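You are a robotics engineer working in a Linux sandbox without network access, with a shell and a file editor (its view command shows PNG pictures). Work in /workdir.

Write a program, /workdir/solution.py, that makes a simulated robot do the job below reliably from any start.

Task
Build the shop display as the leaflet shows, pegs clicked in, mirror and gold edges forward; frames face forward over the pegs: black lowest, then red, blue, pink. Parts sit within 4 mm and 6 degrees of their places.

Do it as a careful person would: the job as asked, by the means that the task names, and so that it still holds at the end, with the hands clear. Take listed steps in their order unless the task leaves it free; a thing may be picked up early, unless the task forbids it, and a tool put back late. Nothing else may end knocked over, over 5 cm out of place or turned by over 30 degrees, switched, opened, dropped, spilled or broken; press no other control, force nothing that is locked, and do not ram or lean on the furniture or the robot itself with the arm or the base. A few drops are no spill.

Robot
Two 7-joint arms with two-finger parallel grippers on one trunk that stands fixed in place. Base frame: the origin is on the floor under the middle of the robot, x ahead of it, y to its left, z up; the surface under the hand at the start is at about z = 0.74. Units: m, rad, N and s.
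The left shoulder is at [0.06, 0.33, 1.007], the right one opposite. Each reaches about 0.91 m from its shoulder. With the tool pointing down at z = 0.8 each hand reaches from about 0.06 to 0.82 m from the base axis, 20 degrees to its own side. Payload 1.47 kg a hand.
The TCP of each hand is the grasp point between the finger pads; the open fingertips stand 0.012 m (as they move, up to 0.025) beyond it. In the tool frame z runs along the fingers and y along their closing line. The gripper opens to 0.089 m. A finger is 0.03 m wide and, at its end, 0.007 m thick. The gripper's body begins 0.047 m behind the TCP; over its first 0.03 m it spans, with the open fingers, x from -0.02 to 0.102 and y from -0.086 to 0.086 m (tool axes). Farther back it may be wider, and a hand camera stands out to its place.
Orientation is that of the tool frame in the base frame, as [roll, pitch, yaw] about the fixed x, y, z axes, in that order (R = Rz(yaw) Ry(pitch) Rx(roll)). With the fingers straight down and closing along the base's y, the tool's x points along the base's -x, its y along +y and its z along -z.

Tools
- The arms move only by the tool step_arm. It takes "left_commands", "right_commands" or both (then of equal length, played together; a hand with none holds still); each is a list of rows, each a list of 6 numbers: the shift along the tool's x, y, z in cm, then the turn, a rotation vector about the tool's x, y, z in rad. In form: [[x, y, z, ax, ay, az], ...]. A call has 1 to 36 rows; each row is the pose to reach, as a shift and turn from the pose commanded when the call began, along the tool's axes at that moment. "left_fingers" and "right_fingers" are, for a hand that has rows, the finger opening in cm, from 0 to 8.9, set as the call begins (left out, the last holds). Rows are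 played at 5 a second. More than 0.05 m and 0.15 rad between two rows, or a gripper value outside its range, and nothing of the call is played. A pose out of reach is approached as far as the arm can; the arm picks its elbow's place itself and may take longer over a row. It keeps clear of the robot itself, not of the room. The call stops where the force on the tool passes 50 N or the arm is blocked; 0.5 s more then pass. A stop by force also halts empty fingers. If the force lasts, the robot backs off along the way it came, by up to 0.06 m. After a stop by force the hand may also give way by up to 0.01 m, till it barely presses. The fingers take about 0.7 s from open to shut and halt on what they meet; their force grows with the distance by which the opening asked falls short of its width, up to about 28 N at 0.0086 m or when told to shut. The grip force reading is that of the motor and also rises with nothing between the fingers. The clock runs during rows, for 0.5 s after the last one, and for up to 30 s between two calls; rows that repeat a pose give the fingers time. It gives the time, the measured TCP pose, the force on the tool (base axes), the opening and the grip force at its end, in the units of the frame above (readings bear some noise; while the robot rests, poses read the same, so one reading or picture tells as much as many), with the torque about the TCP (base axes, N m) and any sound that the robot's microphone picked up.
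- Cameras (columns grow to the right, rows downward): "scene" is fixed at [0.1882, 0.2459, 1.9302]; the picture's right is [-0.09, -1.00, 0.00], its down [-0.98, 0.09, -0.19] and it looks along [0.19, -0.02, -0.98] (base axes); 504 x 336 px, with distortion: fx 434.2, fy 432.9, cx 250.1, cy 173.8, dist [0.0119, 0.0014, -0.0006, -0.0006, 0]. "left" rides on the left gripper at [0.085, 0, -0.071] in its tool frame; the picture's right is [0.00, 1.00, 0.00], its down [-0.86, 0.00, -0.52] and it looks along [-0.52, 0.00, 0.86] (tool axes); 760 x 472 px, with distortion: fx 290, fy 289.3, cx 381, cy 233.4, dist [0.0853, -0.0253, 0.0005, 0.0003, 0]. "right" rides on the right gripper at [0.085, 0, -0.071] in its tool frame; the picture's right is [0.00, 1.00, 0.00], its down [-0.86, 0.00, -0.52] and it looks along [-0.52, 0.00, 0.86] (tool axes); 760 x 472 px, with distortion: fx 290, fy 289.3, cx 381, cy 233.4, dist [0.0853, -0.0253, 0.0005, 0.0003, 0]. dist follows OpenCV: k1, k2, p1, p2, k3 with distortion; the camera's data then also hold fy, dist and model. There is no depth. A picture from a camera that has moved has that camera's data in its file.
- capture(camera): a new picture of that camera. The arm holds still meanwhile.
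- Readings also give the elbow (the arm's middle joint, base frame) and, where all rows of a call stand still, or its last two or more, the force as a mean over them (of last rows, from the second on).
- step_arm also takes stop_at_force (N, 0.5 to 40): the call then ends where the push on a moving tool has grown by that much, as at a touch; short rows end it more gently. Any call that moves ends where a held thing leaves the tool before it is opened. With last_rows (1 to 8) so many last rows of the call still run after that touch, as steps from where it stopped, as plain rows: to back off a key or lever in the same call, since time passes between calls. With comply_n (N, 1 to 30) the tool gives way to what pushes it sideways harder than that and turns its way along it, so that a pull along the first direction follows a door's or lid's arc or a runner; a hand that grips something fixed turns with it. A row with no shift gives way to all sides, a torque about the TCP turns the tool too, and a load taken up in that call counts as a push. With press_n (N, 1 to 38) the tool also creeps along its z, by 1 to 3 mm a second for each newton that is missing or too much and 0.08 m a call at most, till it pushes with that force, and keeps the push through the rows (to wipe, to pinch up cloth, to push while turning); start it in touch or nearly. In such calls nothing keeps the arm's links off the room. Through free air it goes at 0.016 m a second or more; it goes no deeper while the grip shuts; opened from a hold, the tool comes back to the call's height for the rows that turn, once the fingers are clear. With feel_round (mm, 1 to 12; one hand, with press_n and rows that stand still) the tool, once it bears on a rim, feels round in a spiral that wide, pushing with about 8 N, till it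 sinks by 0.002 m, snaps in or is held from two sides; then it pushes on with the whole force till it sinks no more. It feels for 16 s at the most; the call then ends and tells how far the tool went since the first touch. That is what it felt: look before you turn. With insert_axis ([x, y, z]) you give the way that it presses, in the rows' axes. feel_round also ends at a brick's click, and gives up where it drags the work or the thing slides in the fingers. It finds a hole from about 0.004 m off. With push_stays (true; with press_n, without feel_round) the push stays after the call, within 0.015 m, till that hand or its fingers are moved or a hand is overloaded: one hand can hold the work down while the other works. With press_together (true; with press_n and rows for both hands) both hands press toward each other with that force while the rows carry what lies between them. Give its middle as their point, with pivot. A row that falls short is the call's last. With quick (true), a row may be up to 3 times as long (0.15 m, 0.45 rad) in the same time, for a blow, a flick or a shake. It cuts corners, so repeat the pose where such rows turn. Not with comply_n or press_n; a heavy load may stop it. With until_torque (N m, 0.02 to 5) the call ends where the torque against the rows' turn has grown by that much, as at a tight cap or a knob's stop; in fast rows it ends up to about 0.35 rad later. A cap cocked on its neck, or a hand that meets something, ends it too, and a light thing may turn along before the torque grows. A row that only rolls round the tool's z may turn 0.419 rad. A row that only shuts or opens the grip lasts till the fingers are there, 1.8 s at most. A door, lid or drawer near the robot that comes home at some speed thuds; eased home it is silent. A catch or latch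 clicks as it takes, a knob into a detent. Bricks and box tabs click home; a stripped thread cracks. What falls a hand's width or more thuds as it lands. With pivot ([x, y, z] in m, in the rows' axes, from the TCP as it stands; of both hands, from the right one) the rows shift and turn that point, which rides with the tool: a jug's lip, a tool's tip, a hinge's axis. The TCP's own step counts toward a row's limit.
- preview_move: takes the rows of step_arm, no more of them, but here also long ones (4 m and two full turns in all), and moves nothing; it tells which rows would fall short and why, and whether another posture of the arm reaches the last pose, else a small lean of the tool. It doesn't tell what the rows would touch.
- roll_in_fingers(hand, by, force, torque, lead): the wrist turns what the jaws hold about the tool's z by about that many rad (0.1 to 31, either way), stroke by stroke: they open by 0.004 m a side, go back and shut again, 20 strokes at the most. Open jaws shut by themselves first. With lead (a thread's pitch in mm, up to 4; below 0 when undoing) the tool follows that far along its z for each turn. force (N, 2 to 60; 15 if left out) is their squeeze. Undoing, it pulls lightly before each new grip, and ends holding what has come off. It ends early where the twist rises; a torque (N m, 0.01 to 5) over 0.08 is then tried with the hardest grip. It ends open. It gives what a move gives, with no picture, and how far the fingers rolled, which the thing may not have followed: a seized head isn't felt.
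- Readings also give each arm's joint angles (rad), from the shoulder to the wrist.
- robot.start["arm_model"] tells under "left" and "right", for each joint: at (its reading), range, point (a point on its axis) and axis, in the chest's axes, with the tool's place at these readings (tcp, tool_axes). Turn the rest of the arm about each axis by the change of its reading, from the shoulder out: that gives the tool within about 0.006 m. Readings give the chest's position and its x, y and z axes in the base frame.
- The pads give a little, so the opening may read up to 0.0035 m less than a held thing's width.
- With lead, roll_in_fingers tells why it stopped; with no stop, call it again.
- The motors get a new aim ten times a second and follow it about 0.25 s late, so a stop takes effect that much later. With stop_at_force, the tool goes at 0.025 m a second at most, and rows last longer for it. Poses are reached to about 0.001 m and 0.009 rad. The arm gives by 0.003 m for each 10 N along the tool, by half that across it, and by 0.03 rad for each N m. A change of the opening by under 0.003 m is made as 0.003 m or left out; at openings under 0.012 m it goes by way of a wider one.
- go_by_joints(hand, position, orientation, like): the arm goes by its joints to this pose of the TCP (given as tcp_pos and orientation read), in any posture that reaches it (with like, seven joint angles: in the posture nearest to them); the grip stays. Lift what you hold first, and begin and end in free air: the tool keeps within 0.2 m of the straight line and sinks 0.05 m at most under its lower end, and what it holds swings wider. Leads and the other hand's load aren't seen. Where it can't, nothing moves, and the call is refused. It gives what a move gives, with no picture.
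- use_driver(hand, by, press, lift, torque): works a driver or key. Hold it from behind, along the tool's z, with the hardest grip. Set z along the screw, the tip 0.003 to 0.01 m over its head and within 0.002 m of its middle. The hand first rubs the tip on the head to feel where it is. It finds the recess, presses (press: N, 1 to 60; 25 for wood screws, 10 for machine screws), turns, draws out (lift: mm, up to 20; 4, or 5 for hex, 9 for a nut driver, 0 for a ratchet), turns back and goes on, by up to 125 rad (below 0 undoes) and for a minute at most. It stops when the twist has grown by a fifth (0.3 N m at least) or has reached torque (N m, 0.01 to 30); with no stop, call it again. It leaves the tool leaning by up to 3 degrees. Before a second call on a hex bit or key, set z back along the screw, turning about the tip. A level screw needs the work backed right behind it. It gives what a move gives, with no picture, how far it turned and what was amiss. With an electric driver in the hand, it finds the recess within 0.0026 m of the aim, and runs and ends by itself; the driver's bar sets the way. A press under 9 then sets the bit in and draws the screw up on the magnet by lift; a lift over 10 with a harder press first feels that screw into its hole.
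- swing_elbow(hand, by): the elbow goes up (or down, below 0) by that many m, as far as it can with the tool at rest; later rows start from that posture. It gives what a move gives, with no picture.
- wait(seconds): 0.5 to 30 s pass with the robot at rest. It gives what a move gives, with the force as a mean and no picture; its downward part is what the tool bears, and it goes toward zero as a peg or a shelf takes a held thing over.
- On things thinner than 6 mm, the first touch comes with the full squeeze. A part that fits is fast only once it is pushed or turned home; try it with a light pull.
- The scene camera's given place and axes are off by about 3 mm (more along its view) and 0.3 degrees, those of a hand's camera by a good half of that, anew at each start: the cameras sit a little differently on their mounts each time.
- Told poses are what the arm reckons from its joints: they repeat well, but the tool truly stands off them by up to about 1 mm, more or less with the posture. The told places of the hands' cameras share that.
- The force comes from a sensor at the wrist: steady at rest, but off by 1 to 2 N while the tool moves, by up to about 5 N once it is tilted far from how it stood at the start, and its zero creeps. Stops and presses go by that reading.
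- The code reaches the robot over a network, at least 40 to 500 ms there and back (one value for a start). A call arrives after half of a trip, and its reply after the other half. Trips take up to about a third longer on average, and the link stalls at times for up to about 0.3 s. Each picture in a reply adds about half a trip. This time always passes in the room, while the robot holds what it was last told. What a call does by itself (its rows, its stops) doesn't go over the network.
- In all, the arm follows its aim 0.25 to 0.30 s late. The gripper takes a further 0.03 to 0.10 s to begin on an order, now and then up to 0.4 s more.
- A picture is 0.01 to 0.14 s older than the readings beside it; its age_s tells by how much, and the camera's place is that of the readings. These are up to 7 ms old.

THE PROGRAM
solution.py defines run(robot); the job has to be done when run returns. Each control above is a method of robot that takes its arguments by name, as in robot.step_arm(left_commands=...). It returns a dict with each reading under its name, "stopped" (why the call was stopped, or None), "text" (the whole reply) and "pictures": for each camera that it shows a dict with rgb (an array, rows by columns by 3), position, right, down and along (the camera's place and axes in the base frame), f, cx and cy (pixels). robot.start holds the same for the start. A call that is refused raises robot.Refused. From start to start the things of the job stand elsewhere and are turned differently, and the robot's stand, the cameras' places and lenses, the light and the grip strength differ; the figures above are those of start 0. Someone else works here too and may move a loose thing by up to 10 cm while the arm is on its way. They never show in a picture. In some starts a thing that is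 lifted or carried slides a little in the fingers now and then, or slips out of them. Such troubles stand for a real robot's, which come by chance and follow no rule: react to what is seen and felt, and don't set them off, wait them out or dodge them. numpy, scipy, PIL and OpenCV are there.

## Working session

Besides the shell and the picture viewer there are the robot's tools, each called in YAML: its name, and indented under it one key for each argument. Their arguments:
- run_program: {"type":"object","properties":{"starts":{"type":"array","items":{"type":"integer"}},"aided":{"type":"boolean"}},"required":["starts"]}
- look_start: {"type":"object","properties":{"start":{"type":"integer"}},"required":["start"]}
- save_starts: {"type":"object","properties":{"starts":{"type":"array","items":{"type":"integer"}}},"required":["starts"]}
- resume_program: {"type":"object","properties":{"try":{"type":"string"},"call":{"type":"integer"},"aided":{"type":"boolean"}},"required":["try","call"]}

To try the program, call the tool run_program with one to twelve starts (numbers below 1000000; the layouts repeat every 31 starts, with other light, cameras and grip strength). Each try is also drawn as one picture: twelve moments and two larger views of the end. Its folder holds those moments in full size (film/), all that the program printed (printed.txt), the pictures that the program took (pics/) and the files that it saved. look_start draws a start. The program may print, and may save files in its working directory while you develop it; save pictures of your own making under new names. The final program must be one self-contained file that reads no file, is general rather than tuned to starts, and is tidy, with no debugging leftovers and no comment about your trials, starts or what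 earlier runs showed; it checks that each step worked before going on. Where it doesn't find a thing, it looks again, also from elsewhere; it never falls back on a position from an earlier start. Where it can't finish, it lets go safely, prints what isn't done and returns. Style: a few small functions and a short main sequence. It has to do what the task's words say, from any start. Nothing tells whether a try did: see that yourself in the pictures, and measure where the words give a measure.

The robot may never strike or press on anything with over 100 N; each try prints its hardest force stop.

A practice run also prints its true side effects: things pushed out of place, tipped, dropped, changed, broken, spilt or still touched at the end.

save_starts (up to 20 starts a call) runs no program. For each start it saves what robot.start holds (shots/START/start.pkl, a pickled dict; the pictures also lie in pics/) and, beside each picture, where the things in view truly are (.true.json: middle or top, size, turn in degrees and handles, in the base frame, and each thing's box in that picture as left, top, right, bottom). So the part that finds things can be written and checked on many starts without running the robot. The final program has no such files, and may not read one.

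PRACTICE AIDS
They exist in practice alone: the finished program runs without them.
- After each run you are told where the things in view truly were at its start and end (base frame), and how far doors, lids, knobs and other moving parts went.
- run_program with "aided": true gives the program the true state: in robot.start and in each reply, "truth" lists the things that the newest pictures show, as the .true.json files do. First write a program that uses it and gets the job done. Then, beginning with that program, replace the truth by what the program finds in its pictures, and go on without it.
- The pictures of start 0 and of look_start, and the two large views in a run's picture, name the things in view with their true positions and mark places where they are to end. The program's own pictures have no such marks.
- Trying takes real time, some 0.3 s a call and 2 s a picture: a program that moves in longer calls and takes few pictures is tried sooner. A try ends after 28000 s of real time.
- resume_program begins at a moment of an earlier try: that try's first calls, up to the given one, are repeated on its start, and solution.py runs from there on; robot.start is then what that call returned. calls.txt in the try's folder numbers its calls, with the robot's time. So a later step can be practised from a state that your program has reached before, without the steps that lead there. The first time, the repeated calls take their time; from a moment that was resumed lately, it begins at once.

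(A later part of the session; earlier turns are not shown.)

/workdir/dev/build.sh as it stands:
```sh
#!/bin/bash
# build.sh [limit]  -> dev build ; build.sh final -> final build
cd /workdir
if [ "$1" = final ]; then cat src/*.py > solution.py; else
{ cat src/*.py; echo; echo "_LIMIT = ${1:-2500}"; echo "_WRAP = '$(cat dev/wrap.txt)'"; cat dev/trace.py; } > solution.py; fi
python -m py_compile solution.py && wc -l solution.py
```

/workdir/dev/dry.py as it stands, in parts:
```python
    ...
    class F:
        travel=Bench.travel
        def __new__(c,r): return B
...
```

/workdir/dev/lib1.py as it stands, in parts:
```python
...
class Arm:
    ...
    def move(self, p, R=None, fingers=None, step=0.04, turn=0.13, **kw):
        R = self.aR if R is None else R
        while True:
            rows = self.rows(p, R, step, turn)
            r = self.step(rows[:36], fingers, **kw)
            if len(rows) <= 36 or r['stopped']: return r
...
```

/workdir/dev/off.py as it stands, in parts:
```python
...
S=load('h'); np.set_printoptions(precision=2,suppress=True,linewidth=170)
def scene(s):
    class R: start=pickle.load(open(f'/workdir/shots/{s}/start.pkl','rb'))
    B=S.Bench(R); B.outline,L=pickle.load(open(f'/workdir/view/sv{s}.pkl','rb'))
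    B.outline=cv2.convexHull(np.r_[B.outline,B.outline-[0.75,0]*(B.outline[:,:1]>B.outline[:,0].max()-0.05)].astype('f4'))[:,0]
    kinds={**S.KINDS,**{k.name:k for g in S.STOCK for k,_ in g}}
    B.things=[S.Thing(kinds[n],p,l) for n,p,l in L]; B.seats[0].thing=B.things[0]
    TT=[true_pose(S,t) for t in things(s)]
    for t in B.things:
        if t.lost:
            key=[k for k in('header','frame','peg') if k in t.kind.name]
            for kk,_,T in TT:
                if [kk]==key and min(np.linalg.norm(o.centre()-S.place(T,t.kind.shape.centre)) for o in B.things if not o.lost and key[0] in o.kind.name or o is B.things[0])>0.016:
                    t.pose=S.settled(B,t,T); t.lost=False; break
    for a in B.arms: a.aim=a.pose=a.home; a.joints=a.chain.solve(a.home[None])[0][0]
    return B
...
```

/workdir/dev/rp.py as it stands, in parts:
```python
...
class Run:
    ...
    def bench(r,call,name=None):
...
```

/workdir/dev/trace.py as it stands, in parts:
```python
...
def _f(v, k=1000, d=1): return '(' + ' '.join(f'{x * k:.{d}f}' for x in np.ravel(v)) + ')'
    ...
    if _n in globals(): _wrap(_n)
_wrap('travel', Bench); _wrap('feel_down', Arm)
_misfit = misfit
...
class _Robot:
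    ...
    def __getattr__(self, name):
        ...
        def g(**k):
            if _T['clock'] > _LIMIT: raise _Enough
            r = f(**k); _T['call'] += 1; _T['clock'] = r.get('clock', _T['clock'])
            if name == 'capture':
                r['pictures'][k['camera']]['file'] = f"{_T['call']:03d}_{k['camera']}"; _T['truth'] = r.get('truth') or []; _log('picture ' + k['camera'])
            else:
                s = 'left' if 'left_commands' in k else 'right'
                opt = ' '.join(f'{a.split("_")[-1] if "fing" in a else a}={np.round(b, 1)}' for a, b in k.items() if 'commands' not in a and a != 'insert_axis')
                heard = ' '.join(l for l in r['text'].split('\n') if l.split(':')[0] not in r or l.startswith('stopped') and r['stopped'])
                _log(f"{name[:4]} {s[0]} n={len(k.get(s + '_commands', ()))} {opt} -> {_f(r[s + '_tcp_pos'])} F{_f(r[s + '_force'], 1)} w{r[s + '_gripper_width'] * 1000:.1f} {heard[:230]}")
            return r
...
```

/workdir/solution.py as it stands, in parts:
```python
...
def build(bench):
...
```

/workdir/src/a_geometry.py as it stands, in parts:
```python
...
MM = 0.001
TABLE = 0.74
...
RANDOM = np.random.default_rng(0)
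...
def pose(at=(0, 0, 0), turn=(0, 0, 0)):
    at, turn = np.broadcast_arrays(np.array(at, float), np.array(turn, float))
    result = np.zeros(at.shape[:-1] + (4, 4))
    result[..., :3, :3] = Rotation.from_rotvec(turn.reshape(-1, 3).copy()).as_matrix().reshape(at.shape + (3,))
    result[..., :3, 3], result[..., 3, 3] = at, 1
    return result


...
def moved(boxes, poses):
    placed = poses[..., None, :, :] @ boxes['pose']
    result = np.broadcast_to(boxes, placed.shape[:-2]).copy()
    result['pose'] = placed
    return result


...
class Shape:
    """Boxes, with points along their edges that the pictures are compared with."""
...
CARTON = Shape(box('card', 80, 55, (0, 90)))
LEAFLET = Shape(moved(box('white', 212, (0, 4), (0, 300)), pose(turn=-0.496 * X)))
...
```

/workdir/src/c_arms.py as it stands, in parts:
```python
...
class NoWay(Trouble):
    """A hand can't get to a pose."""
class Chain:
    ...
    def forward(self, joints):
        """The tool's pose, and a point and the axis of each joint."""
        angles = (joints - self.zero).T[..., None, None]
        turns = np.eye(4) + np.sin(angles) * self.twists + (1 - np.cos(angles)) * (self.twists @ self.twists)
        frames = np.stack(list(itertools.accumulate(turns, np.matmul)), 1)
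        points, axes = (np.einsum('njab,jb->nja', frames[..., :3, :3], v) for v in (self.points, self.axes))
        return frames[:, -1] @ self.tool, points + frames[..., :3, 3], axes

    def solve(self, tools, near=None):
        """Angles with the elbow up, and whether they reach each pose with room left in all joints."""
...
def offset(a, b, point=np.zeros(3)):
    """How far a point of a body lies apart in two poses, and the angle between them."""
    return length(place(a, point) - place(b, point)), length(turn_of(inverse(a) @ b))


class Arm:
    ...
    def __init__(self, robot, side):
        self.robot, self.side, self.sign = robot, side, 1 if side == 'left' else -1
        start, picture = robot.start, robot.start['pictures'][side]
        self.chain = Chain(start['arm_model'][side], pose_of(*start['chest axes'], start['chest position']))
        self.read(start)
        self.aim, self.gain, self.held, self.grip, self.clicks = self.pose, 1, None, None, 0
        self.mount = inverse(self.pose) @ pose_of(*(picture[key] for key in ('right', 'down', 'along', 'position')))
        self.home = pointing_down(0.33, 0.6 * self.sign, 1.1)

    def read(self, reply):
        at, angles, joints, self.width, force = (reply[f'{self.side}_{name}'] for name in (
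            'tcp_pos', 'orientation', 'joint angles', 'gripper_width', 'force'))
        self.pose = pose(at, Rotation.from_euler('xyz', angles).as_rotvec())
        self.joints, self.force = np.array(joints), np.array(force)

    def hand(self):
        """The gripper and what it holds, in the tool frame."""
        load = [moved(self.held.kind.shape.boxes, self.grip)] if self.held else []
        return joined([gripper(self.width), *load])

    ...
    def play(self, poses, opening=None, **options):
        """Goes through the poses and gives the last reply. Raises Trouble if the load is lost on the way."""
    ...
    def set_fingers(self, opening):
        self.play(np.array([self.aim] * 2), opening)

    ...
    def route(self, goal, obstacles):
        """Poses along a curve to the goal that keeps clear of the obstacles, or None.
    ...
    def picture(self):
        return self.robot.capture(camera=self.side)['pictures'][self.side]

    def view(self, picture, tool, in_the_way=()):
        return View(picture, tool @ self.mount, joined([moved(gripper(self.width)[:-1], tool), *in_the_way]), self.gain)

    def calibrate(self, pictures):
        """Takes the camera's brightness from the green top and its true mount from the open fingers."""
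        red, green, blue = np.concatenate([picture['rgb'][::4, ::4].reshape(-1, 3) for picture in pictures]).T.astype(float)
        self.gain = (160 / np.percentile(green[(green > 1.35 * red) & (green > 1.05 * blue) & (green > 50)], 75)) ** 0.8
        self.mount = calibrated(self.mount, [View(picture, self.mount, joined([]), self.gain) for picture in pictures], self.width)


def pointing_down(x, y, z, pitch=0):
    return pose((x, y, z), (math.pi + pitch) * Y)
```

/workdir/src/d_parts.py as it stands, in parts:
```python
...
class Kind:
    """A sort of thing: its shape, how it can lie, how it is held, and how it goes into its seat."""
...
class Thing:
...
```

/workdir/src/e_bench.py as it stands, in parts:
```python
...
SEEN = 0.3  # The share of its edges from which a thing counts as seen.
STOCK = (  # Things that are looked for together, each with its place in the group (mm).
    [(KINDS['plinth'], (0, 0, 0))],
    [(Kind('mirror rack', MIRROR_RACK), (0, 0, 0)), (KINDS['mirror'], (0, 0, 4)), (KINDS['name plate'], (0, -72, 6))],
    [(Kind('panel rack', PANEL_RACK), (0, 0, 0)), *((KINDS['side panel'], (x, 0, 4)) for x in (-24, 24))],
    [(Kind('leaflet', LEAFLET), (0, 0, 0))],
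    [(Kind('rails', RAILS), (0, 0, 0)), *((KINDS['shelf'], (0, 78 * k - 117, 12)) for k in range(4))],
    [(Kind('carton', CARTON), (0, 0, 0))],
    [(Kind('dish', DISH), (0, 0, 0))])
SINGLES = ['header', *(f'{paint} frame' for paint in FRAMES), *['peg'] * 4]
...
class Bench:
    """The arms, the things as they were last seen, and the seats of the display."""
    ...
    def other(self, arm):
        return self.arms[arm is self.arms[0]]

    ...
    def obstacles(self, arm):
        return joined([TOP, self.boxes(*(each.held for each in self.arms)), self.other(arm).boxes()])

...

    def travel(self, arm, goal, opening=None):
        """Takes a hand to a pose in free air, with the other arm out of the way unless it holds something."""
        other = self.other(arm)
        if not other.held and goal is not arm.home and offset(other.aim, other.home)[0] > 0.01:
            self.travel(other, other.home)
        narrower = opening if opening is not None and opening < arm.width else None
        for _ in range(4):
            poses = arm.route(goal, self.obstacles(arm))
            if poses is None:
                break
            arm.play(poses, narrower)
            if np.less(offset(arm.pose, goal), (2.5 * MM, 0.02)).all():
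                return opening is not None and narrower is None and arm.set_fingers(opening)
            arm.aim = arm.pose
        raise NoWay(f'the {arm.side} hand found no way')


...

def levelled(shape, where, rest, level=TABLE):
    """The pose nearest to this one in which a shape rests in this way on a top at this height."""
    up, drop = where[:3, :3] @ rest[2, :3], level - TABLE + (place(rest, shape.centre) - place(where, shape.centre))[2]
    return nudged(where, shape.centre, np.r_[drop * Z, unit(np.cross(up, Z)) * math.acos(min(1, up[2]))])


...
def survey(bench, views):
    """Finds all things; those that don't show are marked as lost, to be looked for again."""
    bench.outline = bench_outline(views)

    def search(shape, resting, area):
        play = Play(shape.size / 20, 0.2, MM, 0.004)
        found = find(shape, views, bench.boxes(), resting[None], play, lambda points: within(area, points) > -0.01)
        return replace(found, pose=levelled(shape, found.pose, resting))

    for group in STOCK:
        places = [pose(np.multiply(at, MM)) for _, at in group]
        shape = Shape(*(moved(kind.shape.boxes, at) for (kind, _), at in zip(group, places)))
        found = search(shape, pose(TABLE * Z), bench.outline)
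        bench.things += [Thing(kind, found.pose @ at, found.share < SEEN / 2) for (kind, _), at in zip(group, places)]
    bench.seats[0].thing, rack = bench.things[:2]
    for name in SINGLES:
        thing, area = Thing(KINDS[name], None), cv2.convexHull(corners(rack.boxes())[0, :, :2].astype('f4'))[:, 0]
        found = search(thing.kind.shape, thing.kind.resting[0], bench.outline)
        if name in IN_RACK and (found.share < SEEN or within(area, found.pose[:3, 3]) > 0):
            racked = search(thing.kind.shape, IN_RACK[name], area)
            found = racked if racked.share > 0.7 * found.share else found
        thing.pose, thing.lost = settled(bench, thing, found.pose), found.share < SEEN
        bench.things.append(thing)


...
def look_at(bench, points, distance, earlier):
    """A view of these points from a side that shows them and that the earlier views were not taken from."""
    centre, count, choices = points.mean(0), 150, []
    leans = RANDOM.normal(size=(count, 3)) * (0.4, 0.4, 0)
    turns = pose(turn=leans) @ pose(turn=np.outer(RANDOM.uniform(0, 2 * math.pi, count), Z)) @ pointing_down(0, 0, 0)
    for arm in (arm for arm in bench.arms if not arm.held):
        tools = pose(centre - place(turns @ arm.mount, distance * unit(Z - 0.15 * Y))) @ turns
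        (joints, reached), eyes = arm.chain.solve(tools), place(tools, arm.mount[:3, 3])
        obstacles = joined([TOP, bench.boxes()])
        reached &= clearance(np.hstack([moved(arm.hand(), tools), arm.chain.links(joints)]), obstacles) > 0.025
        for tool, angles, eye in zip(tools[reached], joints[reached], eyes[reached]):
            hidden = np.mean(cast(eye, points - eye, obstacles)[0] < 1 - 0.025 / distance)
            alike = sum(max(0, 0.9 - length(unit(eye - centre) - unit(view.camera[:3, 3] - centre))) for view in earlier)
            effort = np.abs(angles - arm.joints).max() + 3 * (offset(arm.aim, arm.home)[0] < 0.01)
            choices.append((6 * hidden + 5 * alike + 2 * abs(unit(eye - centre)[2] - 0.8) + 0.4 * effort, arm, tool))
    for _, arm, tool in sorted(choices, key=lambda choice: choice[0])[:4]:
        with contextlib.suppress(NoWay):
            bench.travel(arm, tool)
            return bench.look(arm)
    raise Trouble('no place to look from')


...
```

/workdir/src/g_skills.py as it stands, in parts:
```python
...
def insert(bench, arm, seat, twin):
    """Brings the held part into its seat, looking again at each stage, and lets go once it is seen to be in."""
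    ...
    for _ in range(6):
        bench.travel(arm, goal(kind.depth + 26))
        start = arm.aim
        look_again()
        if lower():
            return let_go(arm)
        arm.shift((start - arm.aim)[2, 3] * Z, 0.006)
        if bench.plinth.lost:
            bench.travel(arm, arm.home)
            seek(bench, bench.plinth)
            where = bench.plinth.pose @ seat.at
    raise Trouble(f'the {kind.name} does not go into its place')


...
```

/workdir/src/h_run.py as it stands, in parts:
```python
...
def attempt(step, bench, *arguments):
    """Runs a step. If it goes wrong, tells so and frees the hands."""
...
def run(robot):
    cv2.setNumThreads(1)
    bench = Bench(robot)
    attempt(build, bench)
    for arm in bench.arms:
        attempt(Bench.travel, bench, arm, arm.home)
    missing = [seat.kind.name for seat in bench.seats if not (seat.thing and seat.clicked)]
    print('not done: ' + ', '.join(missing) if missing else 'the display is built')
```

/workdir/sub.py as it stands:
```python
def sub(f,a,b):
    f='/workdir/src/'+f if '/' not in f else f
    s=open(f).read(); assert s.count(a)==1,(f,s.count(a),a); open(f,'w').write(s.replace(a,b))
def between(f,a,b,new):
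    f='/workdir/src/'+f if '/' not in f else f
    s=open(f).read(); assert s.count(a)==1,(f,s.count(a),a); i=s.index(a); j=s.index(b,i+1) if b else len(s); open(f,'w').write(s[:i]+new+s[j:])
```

View /workdir/view/a.png

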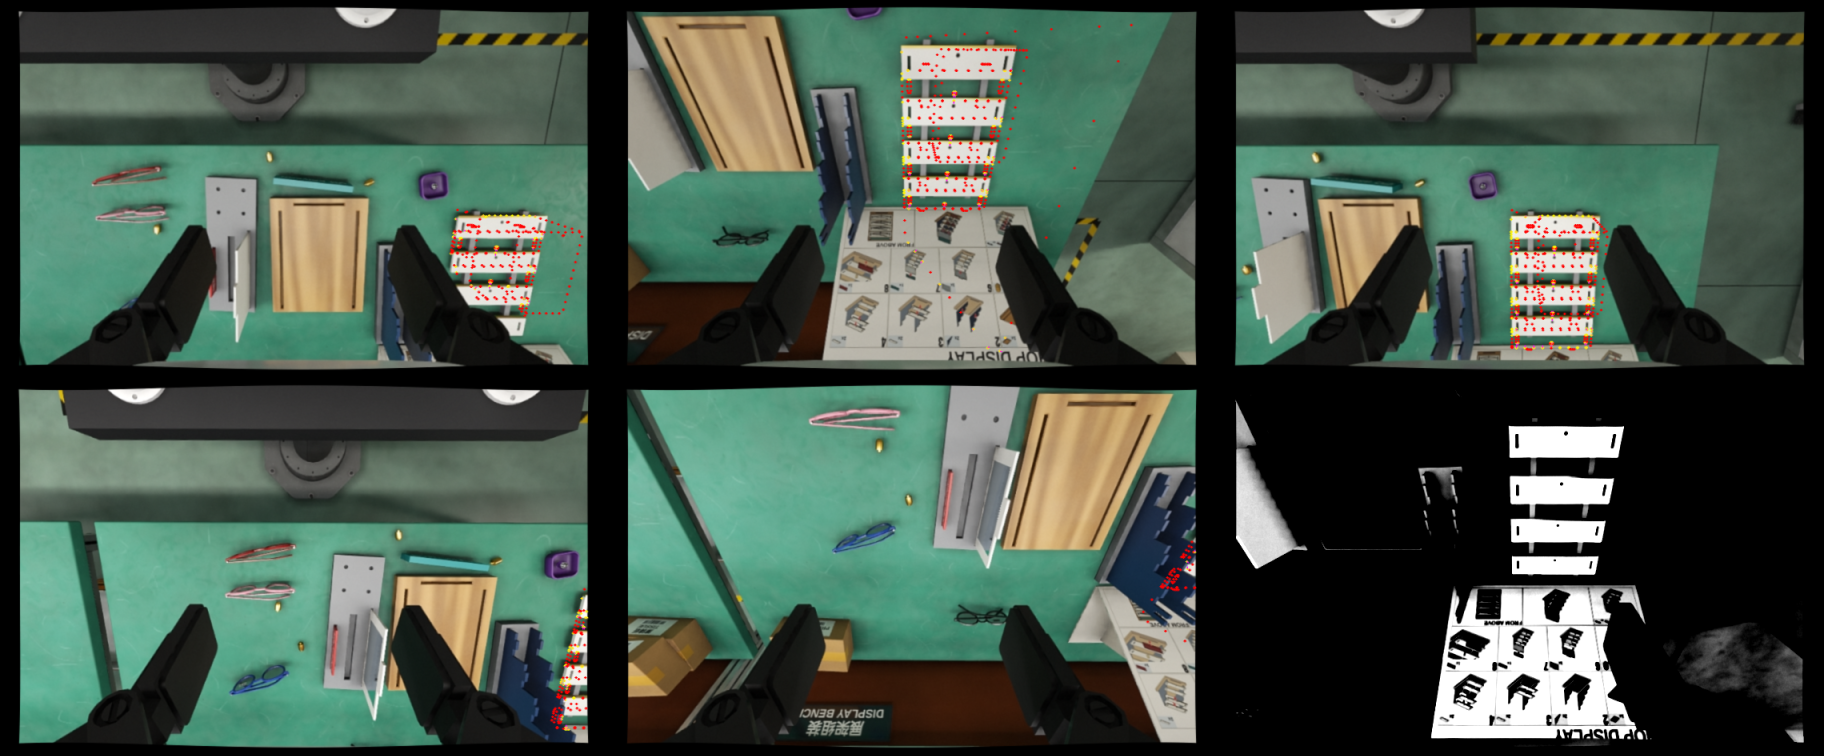

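```bash
cd /workdir && cat > /tmp/e.py <<'E'
from sub import *
between('c_arms.py','def pointing_down(',None,'''def pointing_down(x, y, z, outward=0):
    return pose((x, y, z), -outward * Y) @ pose(turn=math.pi * X)
''')
sub('c_arms.py','''        self.home = pointing_down(0.33, 0.6 * self.sign, 1.1)
''','''        self.rest = pointing_down(0.3, 0.62 * self.sign, 1.12)
''')
sub('c_arms.py','''    def hand(self):''','''    def parked(self):
        return offset(self.aim, self.rest)[0] < 0.01

    def hand(self):''')
between('e_bench.py','    def travel(self, arm, goal','def levelled(','''    def move(self, arm, goal, opening=None):
        """Takes a hand to a pose in free air. Its fingers narrow on the way, but widen only there."""
        change = 0 if opening is None else opening - arm.width
        for _ in range(4):
            poses = arm.route(goal, self.obstacles(arm))
            if poses is None:
                break
            arm.play(poses, opening if change < -MM else None)
            if np.less(offset(arm.pose, goal), (2.5 * MM, 0.02)).all():
                return arm.set_fingers(opening) if change > MM else None
            arm.aim = arm.pose
        raise NoWay(f'the {arm.side} hand found no way')

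    def park(self, arm):
        """Takes an arm out of the way, with its wrist turned no more than need be."""
        if not arm.parked():
            joints = np.c_[arm.chain.solve(arm.rest[None])[0][:, :6], np.clip(arm.joints[6], -2.4, 2.4)]
            self.move(arm, arm.chain.forward(joints)[0][0])

    def travel(self, arm, goal, opening=None):
        if not self.other(arm).held:
            self.park(self.other(arm))
        self.move(arm, goal, opening)


def overview(bench):
    """Views of the whole bench from high above it, by each empty hand; later ones are taken from other places."""
    views, first = [], bench.outline is None
    for arm, inner, outer in zip(bench.arms[::-1], (-0.03, 0.25), (-0.28, 0.55)):
        shots = []
        for x, y, outward in () if arm.held else ((0.42, outer, 0.4), (0.66, outer, 0.65), (0.66, inner, 0.65), (0.42, inner, 0.4)):
            aside = 0 if first else RANDOM.uniform(-0.12, 0.12)
            with contextlib.suppress(NoWay):
                bench.travel(arm, pointing_down(x, y + aside, 1.1, outward), 0.089)
                shots.append((arm.picture(), arm.pose))
        if first:
            arm.calibrate([picture for picture, _ in shots])
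        views += [arm.view(*shot) for shot in shots]
    return views


''')
sub('e_bench.py',"3 * (offset(arm.aim, arm.home)[0] < 0.01)","3 * arm.parked()")
sub('g_skills.py',"bench.travel(arm, arm.home)","bench.park(arm)")
sub('h_run.py',"attempt(Bench.travel, bench, arm, arm.home)","attempt(Bench.park, bench, arm)")
between('e_bench.py','    for group in STOCK:\n','    for name in SINGLES:','''    groups = {}
    for enough in (0.6, 0.5, SEEN, -1):
        for group in (group for group in STOCK if group[0][0].name not in groups):
            places = [pose(np.multiply(at, MM)) for _, at in group]
            shape = Shape(*(moved(kind.shape.boxes, at) for (kind, _), at in zip(group, places)))
            found = search(shape, pose(TABLE * Z), bench.outline)
            if found.share * min(1, found.matched / 40) > enough:
                things = [Thing(kind, found.pose @ at, enough < 0) for (kind, _), at in zip(group, places)]
                groups[group[0][0].name], bench.things = things[0], bench.things + things
    bench.seats[0].thing, rack = groups['plinth'], groups['mirror rack']
''')
sub('e_bench.py','''    [(Kind('leaflet', LEAFLET), (0, 0, 0))],
''','')
sub('e_bench.py','''    [(Kind('carton', CARTON), (0, 0, 0))],
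''','''    [(Kind('leaflet', LEAFLET), (0, 0, 0))],
    [(Kind('carton', CARTON), (0, 0, 0))],
''')
E
python /tmp/e.py; sed -i 's/a.aim=a.pose=a.home; a.joints=a.chain.solve(a.home\[None\])/a.aim=a.pose=a.rest; a.joints=a.chain.solve(a.rest[None])/' dev/off.py; sed -i 's/travel=Bench.travel/park=Bench.park/' dev/dry.py
sed -i "s/_wrap('travel', Bench)/_wrap('move', Bench)/" dev/trace.py
python - <<'E'
import re
s=open('/workdir/dev/trace.py').read()
s=s.replace("""w{r[s + '_gripper_width'] * 1000:.1f} {heard[:230]}")""","""w{r[s + '_gripper_width'] * 1000:.1f} {heard[:230]}" + (' q' + _f(r[s + '_joint angles'], 1, 2) if len(k.get(s + '_commands', ())) > 6 and 'stop_at_force' not in k else ''))""")
open('/workdir/dev/trace.py','w').write(s)
E
cat > /tmp/t.py <<'E'
import sys; sys.path.insert(0,'/workdir/dev'); from off import *
B=scene(0)
for arm, inner, outer in zip(B.arms[::-1], (-0.03, 0.25), (-0.28, 0.55)):
    print(arm.chain.solve(np.array([arm.rest]+[S.pointing_down(x,y,1.1,o) for x,y,o in ((0.42, outer, 0.4), (0.66, outer, 0.65), (0.66, inner, 0.65), (0.42, inner, 0.4))])))
E
python /tmp/t.py; dev/both.sh dev/dry.py 0 9; dev/build.sh 200
```

```text
(array([[ 0.24, -0.55, -0.8 ,  1.91, -0.39,  1.63, -0.5 ],
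       [ 0.71, -0.77, -0.36,  2.38, -0.44,  1.14,  0.51],
       [ 0.9 , -0.04, -0.79,  1.96, -0.16,  0.56,  0.2 ],
       [ 1.09,  0.31, -0.64,  1.59, -0.19,  0.74,  0.63],
       [ 1.31, -0.29, -0.42,  2.03, -0.46,  1.16,  1.03]]), array([ True,  True,  True,  True,  True]))
(array([[ 0.24, -0.55, -0.8 ,  1.91, -0.39,  1.63, -0.5 ],
       [ 0.28, -0.65, -0.71,  2.21, -0.28,  1.08, -0.31],
       [ 1.54, -0.45, -1.74,  1.76, -0.36,  0.68, -0.16],
       [ 0.92, -0.02, -0.77,  1.94, -0.19,  0.57,  0.28],
       [ 0.79, -0.74, -0.35,  2.37, -0.46,  1.15,  0.6 ]]), array([ True,  True,  True,  True,  True]))
 0 sid sid she she she she put H peg H peg H peg H peg mir hea nam bla red blu pin [the display is built] robot 645s pics 117 cpu 21s
 9 sid sid she she she she H peg H peg H peg put H peg mir hea nam bla red blu pin [the display is built] robot 642s pics 117 cpu 22s
1791 solution.py
```

```bash
cd /workdir && dev/build.sh 260
```

```text
1791 solution.py
```

run_program:
  starts: [0,1,4,6,9,11,15,26]
  aided: true

```text
start 0: the program ran to its end; ended at 265 s after 133 calls; force stops 0; side effects: wj peg0 is still touched; picture: runs/015_start0/film.png
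truly, at the start (base frame, m): display plinth middle [0.513, 0.2, 0.75], turned -90.0 degrees; stepped side panel middle [0.538, 0.402, 0.819], turned -8.0 degrees; stepped side panel middle [0.531, 0.354, 0.819], turned -8.0 degrees; display shelf middle [0.366, 0.632, 0.754], turned -109.0 degrees; display frame middle [0.491, -0.175, 0.763], turned 96.0 degrees; display shelf middle [0.439, 0.607, 0.754], turned -109.0 degrees; display frame middle [0.353, -0.188, 0.763], turned -91.0 degrees; display shelf middle [0.513, 0.581, 0.754], turned -109.0 degrees; display frame middle [0.54, -0.213, 0.763], turned -92.0 degrees; display shelf middle [0.587, 0.555, 0.754], turned -109.0 degrees; display frame middle [0.428, -0.124, 0.763], turned -114.0 degrees; mirror panel middle [0.545, 0.046, 0.8], turned 0.0 degrees; header sign middle [0.313, 0.024, 0.76], turned -99.0 degrees; name plate middle [0.545, -0.026, 0.763], turned 0.0 degrees; nose peg middle [0.312, -0.162, 0.746], turned 81.0 degrees; nose peg middle [0.344, 0.31, 0.746], turned -173.0 degrees
truly, at the end (base frame, m): display plinth middle [0.513, 0.2, 0.75], turned -90.0 degrees; stepped side panel middle [0.522, 0.278, 0.823], turned 0.0 degrees; stepped side panel middle [0.521, 0.122, 0.823], turned 0.0 degrees; display shelf middle [0.435, 0.2, 0.784], turned -90.0 degrees; display frame middle [0.491, -0.175, 0.763], turned 96.0 degrees; display shelf middle [0.485, 0.2, 0.812], turned -90.0 degrees; display frame middle [0.353, -0.188, 0.763], turned -91.0 degrees; display shelf middle [0.535, 0.199, 0.84], turned -90.0 degrees; display frame middle [0.54, -0.213, 0.763], turned -92.0 degrees; display shelf middle [0.585, 0.2, 0.868], turned -90.0 degrees; display frame middle [0.428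, -0.124, 0.763], turned -114.0 degrees; mirror panel middle [0.545, 0.046, 0.8], turned 0.0 degrees; header sign middle [0.313, 0.024, 0.76], turned -99.0 degrees; name plate middle [0.545, -0.026, 0.763], turned 0.0 degrees; nose peg middle [0.619, -0.218, 0.887], turned -131.0 degrees; nose peg middle [0.344, 0.31, 0.746], turned -173.0 degrees
the peg is not where it was
time limit
clock 265 calls 133 cpu 26

start 1: the program ran to its end; ended at 260 s after 131 calls; force stops 0; side effects: none; picture: runs/015_start1/film.png
truly, at the start (base frame, m): display plinth middle [0.479, 0.133, 0.75], turned -95.0 degrees; stepped side panel middle [0.608, 0.356, 0.819], turned 6.0 degrees; stepped side panel middle [0.613, 0.308, 0.819], turned 6.0 degrees; display shelf middle [0.463, 0.567, 0.754], turned -103.0 degrees; display frame middle [0.521, -0.322, 0.763], turned -173.0 degrees; display shelf middle [0.539, 0.55, 0.754], turned -103.0 degrees; display frame middle [0.38, -0.242, 0.763], turned -85.0 degrees; display shelf middle [0.616, 0.533, 0.754], turned -103.0 degrees; display frame middle [0.65, -0.215, 0.763], turned -79.0 degrees; display shelf middle [0.692, 0.516, 0.754], turned -103.0 degrees; display frame middle [0.432, -0.194, 0.763], turned -91.0 degrees; mirror panel middle [0.595, -0.004, 0.8], turned 0.0 degrees; header sign middle [0.716, 0.16, 0.76], turned -146.0 degrees; name plate middle [0.595, -0.076, 0.763], turned 0.0 degrees; nose peg middle [0.556, -0.161, 0.746], turned 142.0 degrees; nose peg middle [0.499, -0.117, 0.746], turned 2.0 degrees
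truly, at the end (base frame, m): display plinth middle [0.478, 0.133, 0.75], turned -95.0 degrees; stepped side panel middle [0.48, 0.055, 0.823], turned -5.0 degrees; stepped side panel middle [0.495, 0.21, 0.823], turned -5.0 degrees; display shelf middle [0.401, 0.14, 0.785], turned -95.0 degrees; display frame middle [0.521, -0.322, 0.763], turned -173.0 degrees; display shelf middle [0.451, 0.136, 0.813], turned -95.0 degrees; display frame middle [0.38, -0.242, 0.763], turned -85.0 degrees; display shelf middle [0.501, 0.131, 0.84], turned -95.0 degrees; display frame middle [0.65, -0.215, 0.763], turned -79.0 degrees; display shelf middle [0.551, 0.126, 0.868], turned -95.0 degrees; display frame middle [0.432, -0.194, 0.763], turned -91.0 degrees; mirror panel middle [0.595, -0.004, 0.8], turned 0.0 degrees; header sign middle [0.716, 0.16, 0.76], turned -146.0 degrees; name plate middle [0.595, -0.076, 0.763], turned 0.0 degrees; nose peg middle [0.556, -0.161, 0.746], turned 142.0 degrees; nose peg middle [0.499, -0.117, 0.746], turned 2.0 degrees
time limit
clock 260 calls 131 cpu 28

start 4: the program ran to its end; ended at 265 s after 111 calls; force stops 0; side effects: none; picture: runs/015_start4/film.png
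truly, at the start (base frame, m): display plinth middle [0.469, 0.239, 0.75], turned 91.0 degrees; stepped side panel middle [0.503, 0.449, 0.819], turned 8.0 degrees; stepped side panel middle [0.51, 0.401, 0.819], turned 8.0 degrees; display shelf middle [0.422, 0.619, 0.754], turned -97.0 degrees; display frame middle [0.525, -0.086, 0.763], turned -120.0 degrees; display shelf middle [0.499, 0.609, 0.754], turned -97.0 degrees; display frame middle [0.361, -0.105, 0.763], turned -93.0 degrees; display shelf middle [0.577, 0.6, 0.754], turned -97.0 degrees; display frame middle [0.669, -0.1, 0.763], turned -92.0 degrees; display shelf middle [0.654, 0.591, 0.754], turned -97.0 degrees; display frame middle [0.446, -0.125, 0.763], turned -89.0 degrees; mirror panel middle [0.564, 0.103, 0.8], turned 0.0 degrees; header sign middle [0.565, 0.067, 0.766], turned 0.0 degrees; name plate middle [0.565, 0.031, 0.763], turned 0.0 degrees; nose peg middle [0.319, -0.111, 0.746], turned -16.0 degrees; nose peg middle [0.31, 0.117, 0.746], turned 98.0 degrees
truly, at the end (base frame, m): display plinth middle [0.469, 0.24, 0.75], turned 91.0 degrees; stepped side panel middle [0.459, 0.315, 0.823], turned -179.0 degrees; stepped side panel middle [0.532, 0.335, 0.785], turned 8.0 degrees; display shelf middle [0.422, 0.619, 0.754], turned -97.0 degrees; display frame middle [0.525, -0.086, 0.763], turned -120.0 degrees; display shelf middle [0.499, 0.609, 0.754], turned -97.0 degrees; display frame middle [0.361, -0.105, 0.763], turned -93.0 degrees; display shelf middle [0.577, 0.6, 0.754], turned -97.0 degrees; display frame middle [0.669, -0.1, 0.763], turned -92.0 degrees; display shelf middle [0.654, 0.591, 0.754], turned -97.0 degrees; display frame middle [0.446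, -0.125, 0.763], turned -89.0 degrees; mirror panel middle [0.564, 0.103, 0.8], turned 0.0 degrees; header sign middle [0.565, 0.067, 0.766], turned 0.0 degrees; name plate middle [0.565, 0.031, 0.763], turned 0.0 degrees; nose peg middle [0.319, -0.111, 0.746], turned -16.0 degrees; nose peg middle [0.31, 0.117, 0.746], turned 98.0 degrees
the side panel does not go into its place
time limit
clock 265 calls 111 cpu 22

start 6: the program ran to its end; ended at 265 s after 136 calls; force stops 0; side effects: none; picture: runs/015_start6/film.png
truly, at the start (base frame, m): display plinth middle [0.413, 0.2, 0.75], turned -90.0 degrees; stepped side panel middle [0.441, 0.393, 0.819], turned -9.0 degrees; stepped side panel middle [0.433, 0.346, 0.819], turned -9.0 degrees; display shelf middle [0.325, 0.578, 0.754], turned -99.0 degrees; display frame middle [0.427, -0.15, 0.763], turned 81.0 degrees; display shelf middle [0.402, 0.565, 0.754], turned -99.0 degrees; display frame middle [0.215, -0.109, 0.763], turned -96.0 degrees; display shelf middle [0.479, 0.553, 0.754], turned -99.0 degrees; display frame middle [0.517, -0.16, 0.763], turned -81.0 degrees; display shelf middle [0.556, 0.54, 0.754], turned -99.0 degrees; display frame middle [0.278, -0.149, 0.763], turned -109.0 degrees; mirror panel middle [0.469, 0.053, 0.8], turned -4.0 degrees; header sign middle [0.466, 0.017, 0.766], turned -4.0 degrees; name plate middle [0.464, -0.019, 0.763], turned -4.0 degrees; nose peg middle [0.342, -0.249, 0.746], turned 117.0 degrees; nose peg middle [0.24, 0.274, 0.746], turned 63.0 degrees
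truly, at the end (base frame, m): display plinth middle [0.413, 0.201, 0.75], turned -90.0 degrees; stepped side panel middle [0.441, 0.398, 0.819], turned -9.0 degrees; stepped side panel middle [0.439, 0.372, 0.827], turned -8.0 degrees; display shelf middle [0.325, 0.578, 0.754], turned -99.0 degrees; display frame middle [0.427, -0.15, 0.763], turned 81.0 degrees; display shelf middle [0.402, 0.565, 0.754], turned -99.0 degrees; display frame middle [0.215, -0.109, 0.763], turned -96.0 degrees; display shelf middle [0.479, 0.553, 0.754], turned -99.0 degrees; display frame middle [0.517, -0.16, 0.763], turned -81.0 degrees; display shelf middle [0.556, 0.54, 0.754], turned -99.0 degrees; display frame middle [0.278, -0.149, 0.763], turned -109.0 degrees; mirror panel middle [0.469, 0.053, 0.8], turned -4.0 degrees; header sign middle [0.466, 0.017, 0.766], turned -4.0 degrees; name plate middle [0.464, -0.019, 0.763], turned -4.0 degrees; nose peg middle [0.342, -0.249, 0.746], turned 117.0 degrees; nose peg middle [0.24, 0.274, 0.746], turned 63.0 degrees
the black frame is nowhere to be seen
the side panel does not go into its place
the fingers missed the side panel
time limit
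clock 265 calls 136 cpu 21

start 9: the program ran to its end; ended at 261 s after 100 calls; force stops 0; side effects: wj cheek0 is still touched; picture: runs/015_start9/film.png
truly, at the start (base frame, m): display plinth middle [0.502, 0.213, 0.75], turned -90.0 degrees; stepped side panel middle [0.587, 0.424, 0.819], turned 0.0 degrees; stepped side panel middle [0.587, 0.376, 0.819], turned 0.0 degrees; display shelf middle [0.366, 0.57, 0.754], turned -85.0 degrees; display frame middle [0.54, -0.188, 0.763], turned -73.0 degrees; display shelf middle [0.444, 0.577, 0.754], turned -85.0 degrees; display frame middle [0.362, -0.163, 0.763], turned -126.0 degrees; display shelf middle [0.522, 0.583, 0.754], turned -85.0 degrees; display frame middle [0.65, -0.191, 0.763], turned -117.0 degrees; display shelf middle [0.599, 0.59, 0.754], turned -85.0 degrees; display frame middle [0.438, -0.17, 0.763], turned -85.0 degrees; mirror panel middle [0.527, 0.036, 0.8], turned -2.0 degrees; header sign middle [0.75, -0.084, 0.76], turned 55.0 degrees; name plate middle [0.524, -0.036, 0.763], turned -2.0 degrees; nose peg middle [0.308, 0.095, 0.746], turned -95.0 degrees; nose peg middle [0.338, 0.15, 0.746], turned -23.0 degrees
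truly, at the end (base frame, m): display plinth middle [0.489, 0.211, 0.75], turned -90.0 degrees; stepped side panel middle [0.504, 0.288, 0.872], turned -1.0 degrees; stepped side panel middle [0.497, 0.133, 0.823], turned 0.0 degrees; display shelf middle [0.366, 0.57, 0.754], turned -85.0 degrees; display frame middle [0.54, -0.188, 0.763], turned -73.0 degrees; display shelf middle [0.444, 0.577, 0.754], turned -85.0 degrees; display frame middle [0.362, -0.163, 0.763], turned -126.0 degrees; display shelf middle [0.522, 0.583, 0.754], turned -85.0 degrees; display frame middle [0.65, -0.191, 0.763], turned -117.0 degrees; display shelf middle [0.599, 0.59, 0.754], turned -85.0 degrees; display frame middle [0.438, -0.17, 0.763], turned -85.0 degrees; mirror panel middle [0.527, 0.036, 0.8], turned -2.0 degrees; header sign middle [0.75, -0.084, 0.76], turned 55.0 degrees; name plate middle [0.524, -0.036, 0.763], turned -2.0 degrees; nose peg middle [0.308, 0.095, 0.746], turned -95.0 degrees; nose peg middle [0.338, 0.15, 0.746], turned -23.0 degrees
the side panel does not go into its place
time limit
clock 261 calls 100 cpu 20

start 11: the program ran to its end; ended at 260 s after 134 calls; force stops 0; side effects: none; picture: runs/015_start11/film.png
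truly, at the start (base frame, m): display plinth middle [0.563, 0.15, 0.75], turned -90.0 degrees; stepped side panel middle [0.577, 0.334, 0.819], turned -5.0 degrees; stepped side panel middle [0.573, 0.286, 0.819], turned -5.0 degrees; display shelf middle [0.39, 0.518, 0.754], turned -99.0 degrees; display frame middle [0.619, -0.313, 0.763], turned 91.0 degrees; display shelf middle [0.467, 0.506, 0.754], turned -99.0 degrees; display frame middle [0.42, -0.192, 0.763], turned -94.0 degrees; display shelf middle [0.544, 0.494, 0.754], turned -99.0 degrees; display frame middle [0.761, -0.111, 0.763], turned -93.0 degrees; display shelf middle [0.621, 0.482, 0.754], turned -99.0 degrees; display frame middle [0.535, -0.258, 0.763], turned -117.0 degrees; mirror panel middle [0.595, -0.004, 0.8], turned 0.0 degrees; header sign middle [0.795, 0.153, 0.76], turned -115.0 degrees; name plate middle [0.595, -0.076, 0.763], turned 0.0 degrees; nose peg middle [0.485, -0.126, 0.746], turned 82.0 degrees; nose peg middle [0.602, -0.174, 0.746], turned 35.0 degrees
truly, at the end (base frame, m): display plinth middle [0.563, 0.15, 0.75], turned -90.0 degrees; stepped side panel middle [0.572, 0.228, 0.823], turned 0.0 degrees; stepped side panel middle [0.572, 0.072, 0.823], turned 0.0 degrees; display shelf middle [0.486, 0.15, 0.784], turned -90.0 degrees; display frame middle [0.619, -0.313, 0.763], turned 91.0 degrees; display shelf middle [0.536, 0.15, 0.812], turned -90.0 degrees; display frame middle [0.42, -0.192, 0.763], turned -94.0 degrees; display shelf middle [0.586, 0.15, 0.84], turned -90.0 degrees; display frame middle [0.761, -0.111, 0.763], turned -93.0 degrees; display shelf middle [0.635, 0.15, 0.868], turned -90.0 degrees; display frame middle [0.535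, -0.258, 0.763], turned -117.0 degrees; mirror panel middle [0.595, -0.004, 0.8], turned 0.0 degrees; header sign middle [0.795, 0.153, 0.76], turned -115.0 degrees; nose peg middle [0.485, -0.126, 0.746], turned 82.0 degrees; side panel holder middle [0.575, 0.31, 0.749], turned -95.0 degrees; sign holder middle [0.546, -0.04, 0.748], turned -90.0 degrees
there is no way to put the mirror aside
there is no way to put the mirror aside
time limit
clock 260 calls 134 cpu 28

start 15: the program ran to its end; ended at 268 s after 118 calls; force stops 0; side effects: none; picture: runs/015_start15/film.png
truly, at the start (base frame, m): display plinth middle [0.659, 0.302, 0.75], turned -89.0 degrees; stepped side panel middle [0.698, 0.505, 0.819], turned 0.0 degrees; stepped side panel middle [0.698, 0.457, 0.819], turned 0.0 degrees; display shelf middle [0.591, 0.66, 0.754], turned -93.0 degrees; display frame middle [0.694, -0.07, 0.763], turned 75.0 degrees; display shelf middle [0.669, 0.656, 0.754], turned -93.0 degrees; display frame middle [0.508, -0.108, 0.763], turned -114.0 degrees; display shelf middle [0.747, 0.651, 0.754], turned -93.0 degrees; display frame middle [0.8, -0.053, 0.763], turned -61.0 degrees; display shelf middle [0.825, 0.647, 0.754], turned -93.0 degrees; display frame middle [0.587, -0.063, 0.763], turned -102.0 degrees; mirror panel middle [0.722, 0.122, 0.8], turned -3.0 degrees; header sign middle [0.726, 0.173, 0.76], turned -175.0 degrees; name plate middle [0.719, 0.05, 0.763], turned -3.0 degrees; nose peg middle [0.478, 0.015, 0.746], turned -17.0 degrees; nose peg middle [0.595, 0.118, 0.762], turned -114.0 degrees
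truly, at the end (base frame, m): display plinth middle [0.592, 0.293, 0.75], turned -88.0 degrees; stepped side panel middle [0.598, 0.371, 0.823], turned 2.0 degrees; stepped side panel middle [0.603, 0.215, 0.823], turned 2.0 degrees; display shelf middle [0.515, 0.29, 0.784], turned -88.0 degrees; display frame middle [0.694, -0.07, 0.763], turned 75.0 degrees; display shelf middle [0.565, 0.292, 0.812], turned -88.0 degrees; display frame middle [0.508, -0.108, 0.763], turned -114.0 degrees; display shelf middle [0.614, 0.293, 0.84], turned -88.0 degrees; display frame middle [0.8, -0.053, 0.763], turned -61.0 degrees; display shelf middle [0.825, 0.647, 0.754], turned -93.0 degrees; display frame middle [0.587, -0.063, 0.763], turned -102.0 degrees; mirror panel middle [0.722, 0.122, 0.8], turned -3.0 degrees; header sign middle [0.726, 0.173, 0.76], turned -175.0 degrees; name plate middle [0.719, 0.05, 0.763], turned -3.0 degrees; nose peg middle [0.478, 0.015, 0.746], turned -17.0 degrees; nose peg middle [0.595, 0.118, 0.762], turned -114.0 degrees
the hands can not get at the shelf
the hands can not get at the peg
the hands can not get at the shelf
the hands can not get at the peg
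the hands can not get at the shelf
the hands can not get at the peg
the hands can not get at the shelf
the hands can not get at the shelf
the hands can not get at the shelf
the hands can not get at the shelf
the hands can not get at the shelf
the hands can not get at the shelf
the hands can not get at the shelf
the hands can not get at the shelf
the hands can not get at the shelf
the hands can not get at the shelf
the hands can not get at the shelf
the hands can not get at the shelf
no shelf could be put in its place
not done: shelf, peg, peg, peg, peg, mirror, header, name plate, black frame, red frame, blue frame, pink frame
clock 268 calls 118 cpu 60

start 26: the program ran to its end; ended at 262 s after 121 calls; force stops 0; side effects: none; picture: runs/015_start26/film.png
truly, at the start (base frame, m): display plinth middle [0.563, 0.25, 0.75], turned -90.0 degrees; stepped side panel middle [0.654, 0.441, 0.819], turned 2.0 degrees; stepped side panel middle [0.656, 0.393, 0.819], turned 2.0 degrees; display shelf middle [0.497, 0.623, 0.754], turned -90.0 degrees; display frame middle [0.874, 0.136, 0.763], turned 93.0 degrees; display shelf middle [0.575, 0.623, 0.754], turned -90.0 degrees; display frame middle [0.386, -0.115, 0.763], turned -78.0 degrees; display shelf middle [0.653, 0.622, 0.754], turned -90.0 degrees; display frame middle [0.663, -0.128, 0.763], turned -68.0 degrees; display shelf middle [0.731, 0.622, 0.754], turned -90.0 degrees; display frame middle [0.463, -0.118, 0.763], turned -86.0 degrees; mirror panel middle [0.595, 0.102, 0.8], turned -3.0 degrees; header sign middle [0.405, 0.237, 0.76], turned -96.0 degrees; name plate middle [0.591, 0.03, 0.763], turned -3.0 degrees; nose peg middle [0.595, -0.039, 0.746], turned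 12.0 degrees; nose peg middle [0.354, 0.152, 0.746], turned 6.0 degrees
truly, at the end (base frame, m): display plinth middle [0.557, 0.25, 0.75], turned -94.0 degrees; stepped side panel middle [0.572, 0.327, 0.823], turned -4.0 degrees; stepped side panel middle [0.559, 0.172, 0.823], turned -4.0 degrees; display shelf middle [0.497, 0.623, 0.754], turned -90.0 degrees; display frame middle [0.874, 0.136, 0.763], turned 93.0 degrees; display shelf middle [0.575, 0.623, 0.754], turned -90.0 degrees; display frame middle [0.386, -0.115, 0.763], turned -78.0 degrees; display shelf middle [0.653, 0.622, 0.754], turned -90.0 degrees; display frame middle [0.663, -0.128, 0.763], turned -68.0 degrees; display shelf middle [0.731, 0.622, 0.754], turned -90.0 degrees; display frame middle [0.463, -0.118, 0.763], turned -86.0 degrees; mirror panel middle [0.595, 0.102, 0.8], turned -3.0 degrees; header sign middle [0.405, 0.237, 0.76], turned -96.0 degrees; name plate middle [0.591, 0.03, 0.763], turned -3.0 degrees; nose peg middle [0.595, -0.039, 0.746], turned 12.0 degrees; nose peg middle [0.354, 0.152, 0.746], turned 6.0 degrees
the side panel does not go into its place
time limit
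clock 262 calls 121 cpu 24
```

```bash
cd /workdir
grep -n "insert" runs/015_start9/log.txt | head; awk '/insert/{c++} c==2' runs/015_start9/log.txt | cut -c1-200 | head -75
```

```text
103:    70 #24   insert left seat side panel (78 9 8) (0 0 0) yaw 0.0 tilt 0.0
294:   174 #70   insert left seat side panel (78 9 8) (0 0 0) yaw 0.0 tilt 0.0
368:   226 #89   insert left seat side panel (-78 9 8) (0 0 0) yaw 0.0 tilt 0.0
   174 #70   insert left seat side panel (78 9 8) (0 0 0) yaw 0.0 tilt 0.0
   174 #70    move left (528 133 868) yaw -180.0 tilt 158.0
   182 #71     step l n=36  -> (555.4 214.6 976.6) F(0.0 0.1 -1.0) w4.9  q(1.31 0.05 -1.07 2.03 -0.03 0.95 -1.01)
   187 #72     step l n=19  -> (528.1 133.0 867.2) F(-0.1 0.1 -1.2) w4.9  q(1.46 0.18 -1.02 2.38 -0.06 0.32 -2.62)
   187 #73    picture left
   187 #73    track_held left
   187 #73     refit share 0.66 of 42 moved (1.5 0.0 -0.0) (-0.1 -1.1 0.2) cpu 0.1
   187 #73     = 1 (515 133 783) yaw -89.7 tilt 1.2 | est-true (1.5 0.0 -0.9) yaw 0.0 tilt 0
   187 #73    seat_pose seat side panel (78 9 8)
   187 #73     track plinth@(503 211 748) 0.004
   187 #73      refit share 0.76 of 35 moved (0.8 0.7 -1.8) (0.0 -0.0 -0.1) cpu 0.0
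   187 #73      = 1 (503 212 738) yaw -90.0 tilt 0.0 | est-true (2.4 0.6 -1.8) yaw -90.0 tilt 0
   187 #73     fit share 0.76 of 36 moved (-0.0 -0.1 -0.2) (0.1 -0.1 0.1) cpu 0.0
   187 #73     = (512 133 746) yaw -90.0 tilt 0.2 
   190 #74    step l n=5 stop_at_force=5 -> (527.3 133.8 846.6) F(-0.2 -0.1 -1.1) w4.9 
   190 #75    picture left
   190 #75    track_held left
   190 #75     refit share 0.65 of 42 moved (-0.1 0.1 0.2) (-0.1 -0.2 0.0) cpu 0.1
   190 #75     = 1 (513 134 763) yaw -90.1 tilt 0.4 | est-true (1.5 1.0 -0.0) yaw 0.0 tilt 1
   190 #75    seat_pose seat side panel (78 9 8)
   190 #75     track plinth@(503 212 748) 0.004
   190 #75      refit share 0.70 of 32 moved (0.0 0.0 -1.2) (0.0 0.0 0.1) cpu 0.0
   190 #75      = 1 (503 212 739) yaw -90.0 tilt 0.0 | est-true (2.4 0.6 -1.2) yaw -90.0 tilt 0
   190 #75     fit share 0.70 of 32 moved (-0.0 -0.0 -0.1) (0.1 -0.0 0.0) cpu 0.0
   190 #75     = (512 134 746) yaw -90.0 tilt 0.1 
   194 #76    step l n=10 stop_at_force=4 -> (528.0 133.2 833.6) F(0.2 0.0 0.0) w5.2 stopped in row 10 (left hand): the force on the tool changed by as much as was asked; the commanded pose now lies o
   194 #76    feel_down left 12
   202 #77     step l n=5 press_n=12 feel_round=3 -> (524.3 133.1 831.3) F(0.2 -0.1 1.1) w5.2 stopped in row 5 (left hand): it sank and bears again, or is held from two sides; the commanded pose is no
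   202 #78    picture left
   202 #78    track_held left
   202 #78     refit share 0.62 of 42 moved (-0.5 -0.0 -0.3) (0.2 0.2 0.2) cpu 0.0
   202 #78     = 1 (509 134 747) yaw -89.8 tilt 0.4 | est-true (1.0 0.3 -0.6) yaw 0.0 tilt 0
   202 #78    seat_pose seat side panel (78 9 8)
   202 #78     track plinth@(503 212 749) 0.004
   202 #78      refit share 0.68 of 28 moved (-1.9 -0.2 -1.2) (0.0 -0.0 0.2) cpu 0.0
   202 #78      = 1 (501 211 739) yaw -89.8 tilt 0.0 | est-true (2.5 0.4 -1.2) yaw -90.0 tilt 0
   202 #78     fit share 0.69 of 28 moved (-0.1 -0.1 -0.1) (0.1 -0.0 0.0) cpu 0.0
   202 #78     = (511 133 746) yaw -89.8 tilt 0.2 
   202 #78    misfit 0.57 (-0.1 -1.6 0.9) (0.2 0.2 -0.0)
   202 #78    let_go left
   204 #79     step l n=2 fingers=1.2 -> (524.3 133.1 831.3) F(0.2 0.2 0.0) w12.1 
   206 #80     step l n=5  -> (524.2 132.9 881.7) F(0.0 0.0 -0.2) w12.1 
   206 #81   picture left
   206 #81   confirm seat side panel (78 9 8) side panel@(509 133 822)
   206 #81    sits_right seat side panel (78 9 8) side panel@(509 133 822)
   206 #81     seat_pose seat side panel (78 9 8)
   206 #81      track plinth@(501 211 749) 0.004
   206 #81       refit share 0.76 of 38 moved (-0.4 0.0 -1.6) (-0.0 -0.0 0.0) cpu 0.1
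   206 #81       = 1 (501 211 738) yaw -89.8 tilt 0.0 | est-true (2.1 0.4 -1.5) yaw -90.0 tilt 0
   206 #81      fit share 0.76 of 38 moved (-0.1 -0.1 -0.1) (0.1 -0.1 0.1) cpu 0.0
   206 #81      = (510 133 746) yaw -89.7 tilt 0.1 
   206 #81     refit share 0.77 of 84 moved (0.4 0.4 -0.7) (-0.0 0.0 0.2) cpu 0.0
   206 #81     misfit 0.31 (-0.4 -0.8 0.4) (0.1 0.3 0.1)
   206 #81     = 1 (510 134 747) yaw -89.6 tilt 0.4 | est-true (1.4 0.7 -1.3) yaw 0.0 tilt 0
   206 #81  bring seat side panel (-78 9 8)
   206 #81   best_plan side panel@(588 427 822)
   206 #81    = plan 0.3 left grasp at(0 20 78) z(0.00 0.37 -0.93) x(0.00 0.93 0.37) w5 cpu 0.0
   206 #81   take_hold side panel@(588 427 822) left grasp at(0 20 78) z(0.00 0.37 -0.93) x(0.00 0.93 0.37) w5
   206 #81    move left (603 427 881) yaw -1.0 tilt 158.0 0.017
   214 #82     step l n=30  -> (603.8 426.1 880.5) F(0.2 0.1 0.0) w12.1  q(0.92 0.44 -1.14 2.16 0.92 0.58 -0.87)
   216 #83     step l n=2 fingers=1.7 -> (603.8 426.0 880.6) F(0.3 0.1 0.0) w16.7 
   216 #84    picture left
   216 #84    track side panel@(588 427 822)
   216 #84     refit share 0.56 of 88 moved (-0.0 -2.6 -0.5) (-0.0 0.0 1.6) cpu 0.0
   216 #84     = 1 (588 424 746) yaw -89.6 tilt 0.2 | est-true (4.7 -0.0 -4.6) yaw 0.0 tilt 4
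   220 #85    step l n=12 stop_at_force=6 -> (603.8 423.9 830.4) F(0.1 0.3 0.1) w16.7 
   220 #86    picture left
   220 #86    track side panel@(588 424 821)
   220 #86     refit share 0.60 of 43 moved (-3.2 0.0 2.8) (0.0 0.0 -0.1) cpu 0.0
   220 #86     = 1 (584 424 749) yaw -89.6 tilt 0.2 | est-true (1.5 -0.0 -1.9) yaw 0.0 tilt 4
   222 #87    step l n=2 stop_at_force=6 -> (601.2 423.8 832.9) F(0.0 0.2 0.0) w16.7 
   222 #87    close_on left side panel@(584 424 824)
   224 #88     step l n=2 fingers=0 -> (601.2 423.9 832.9) F(-0.2 0.4 0.6) w4.9 
   226 #89   step l n=6  -> (601.2 423.8 873.2) F(0.3 0.0 -1.3) w4.9 
```

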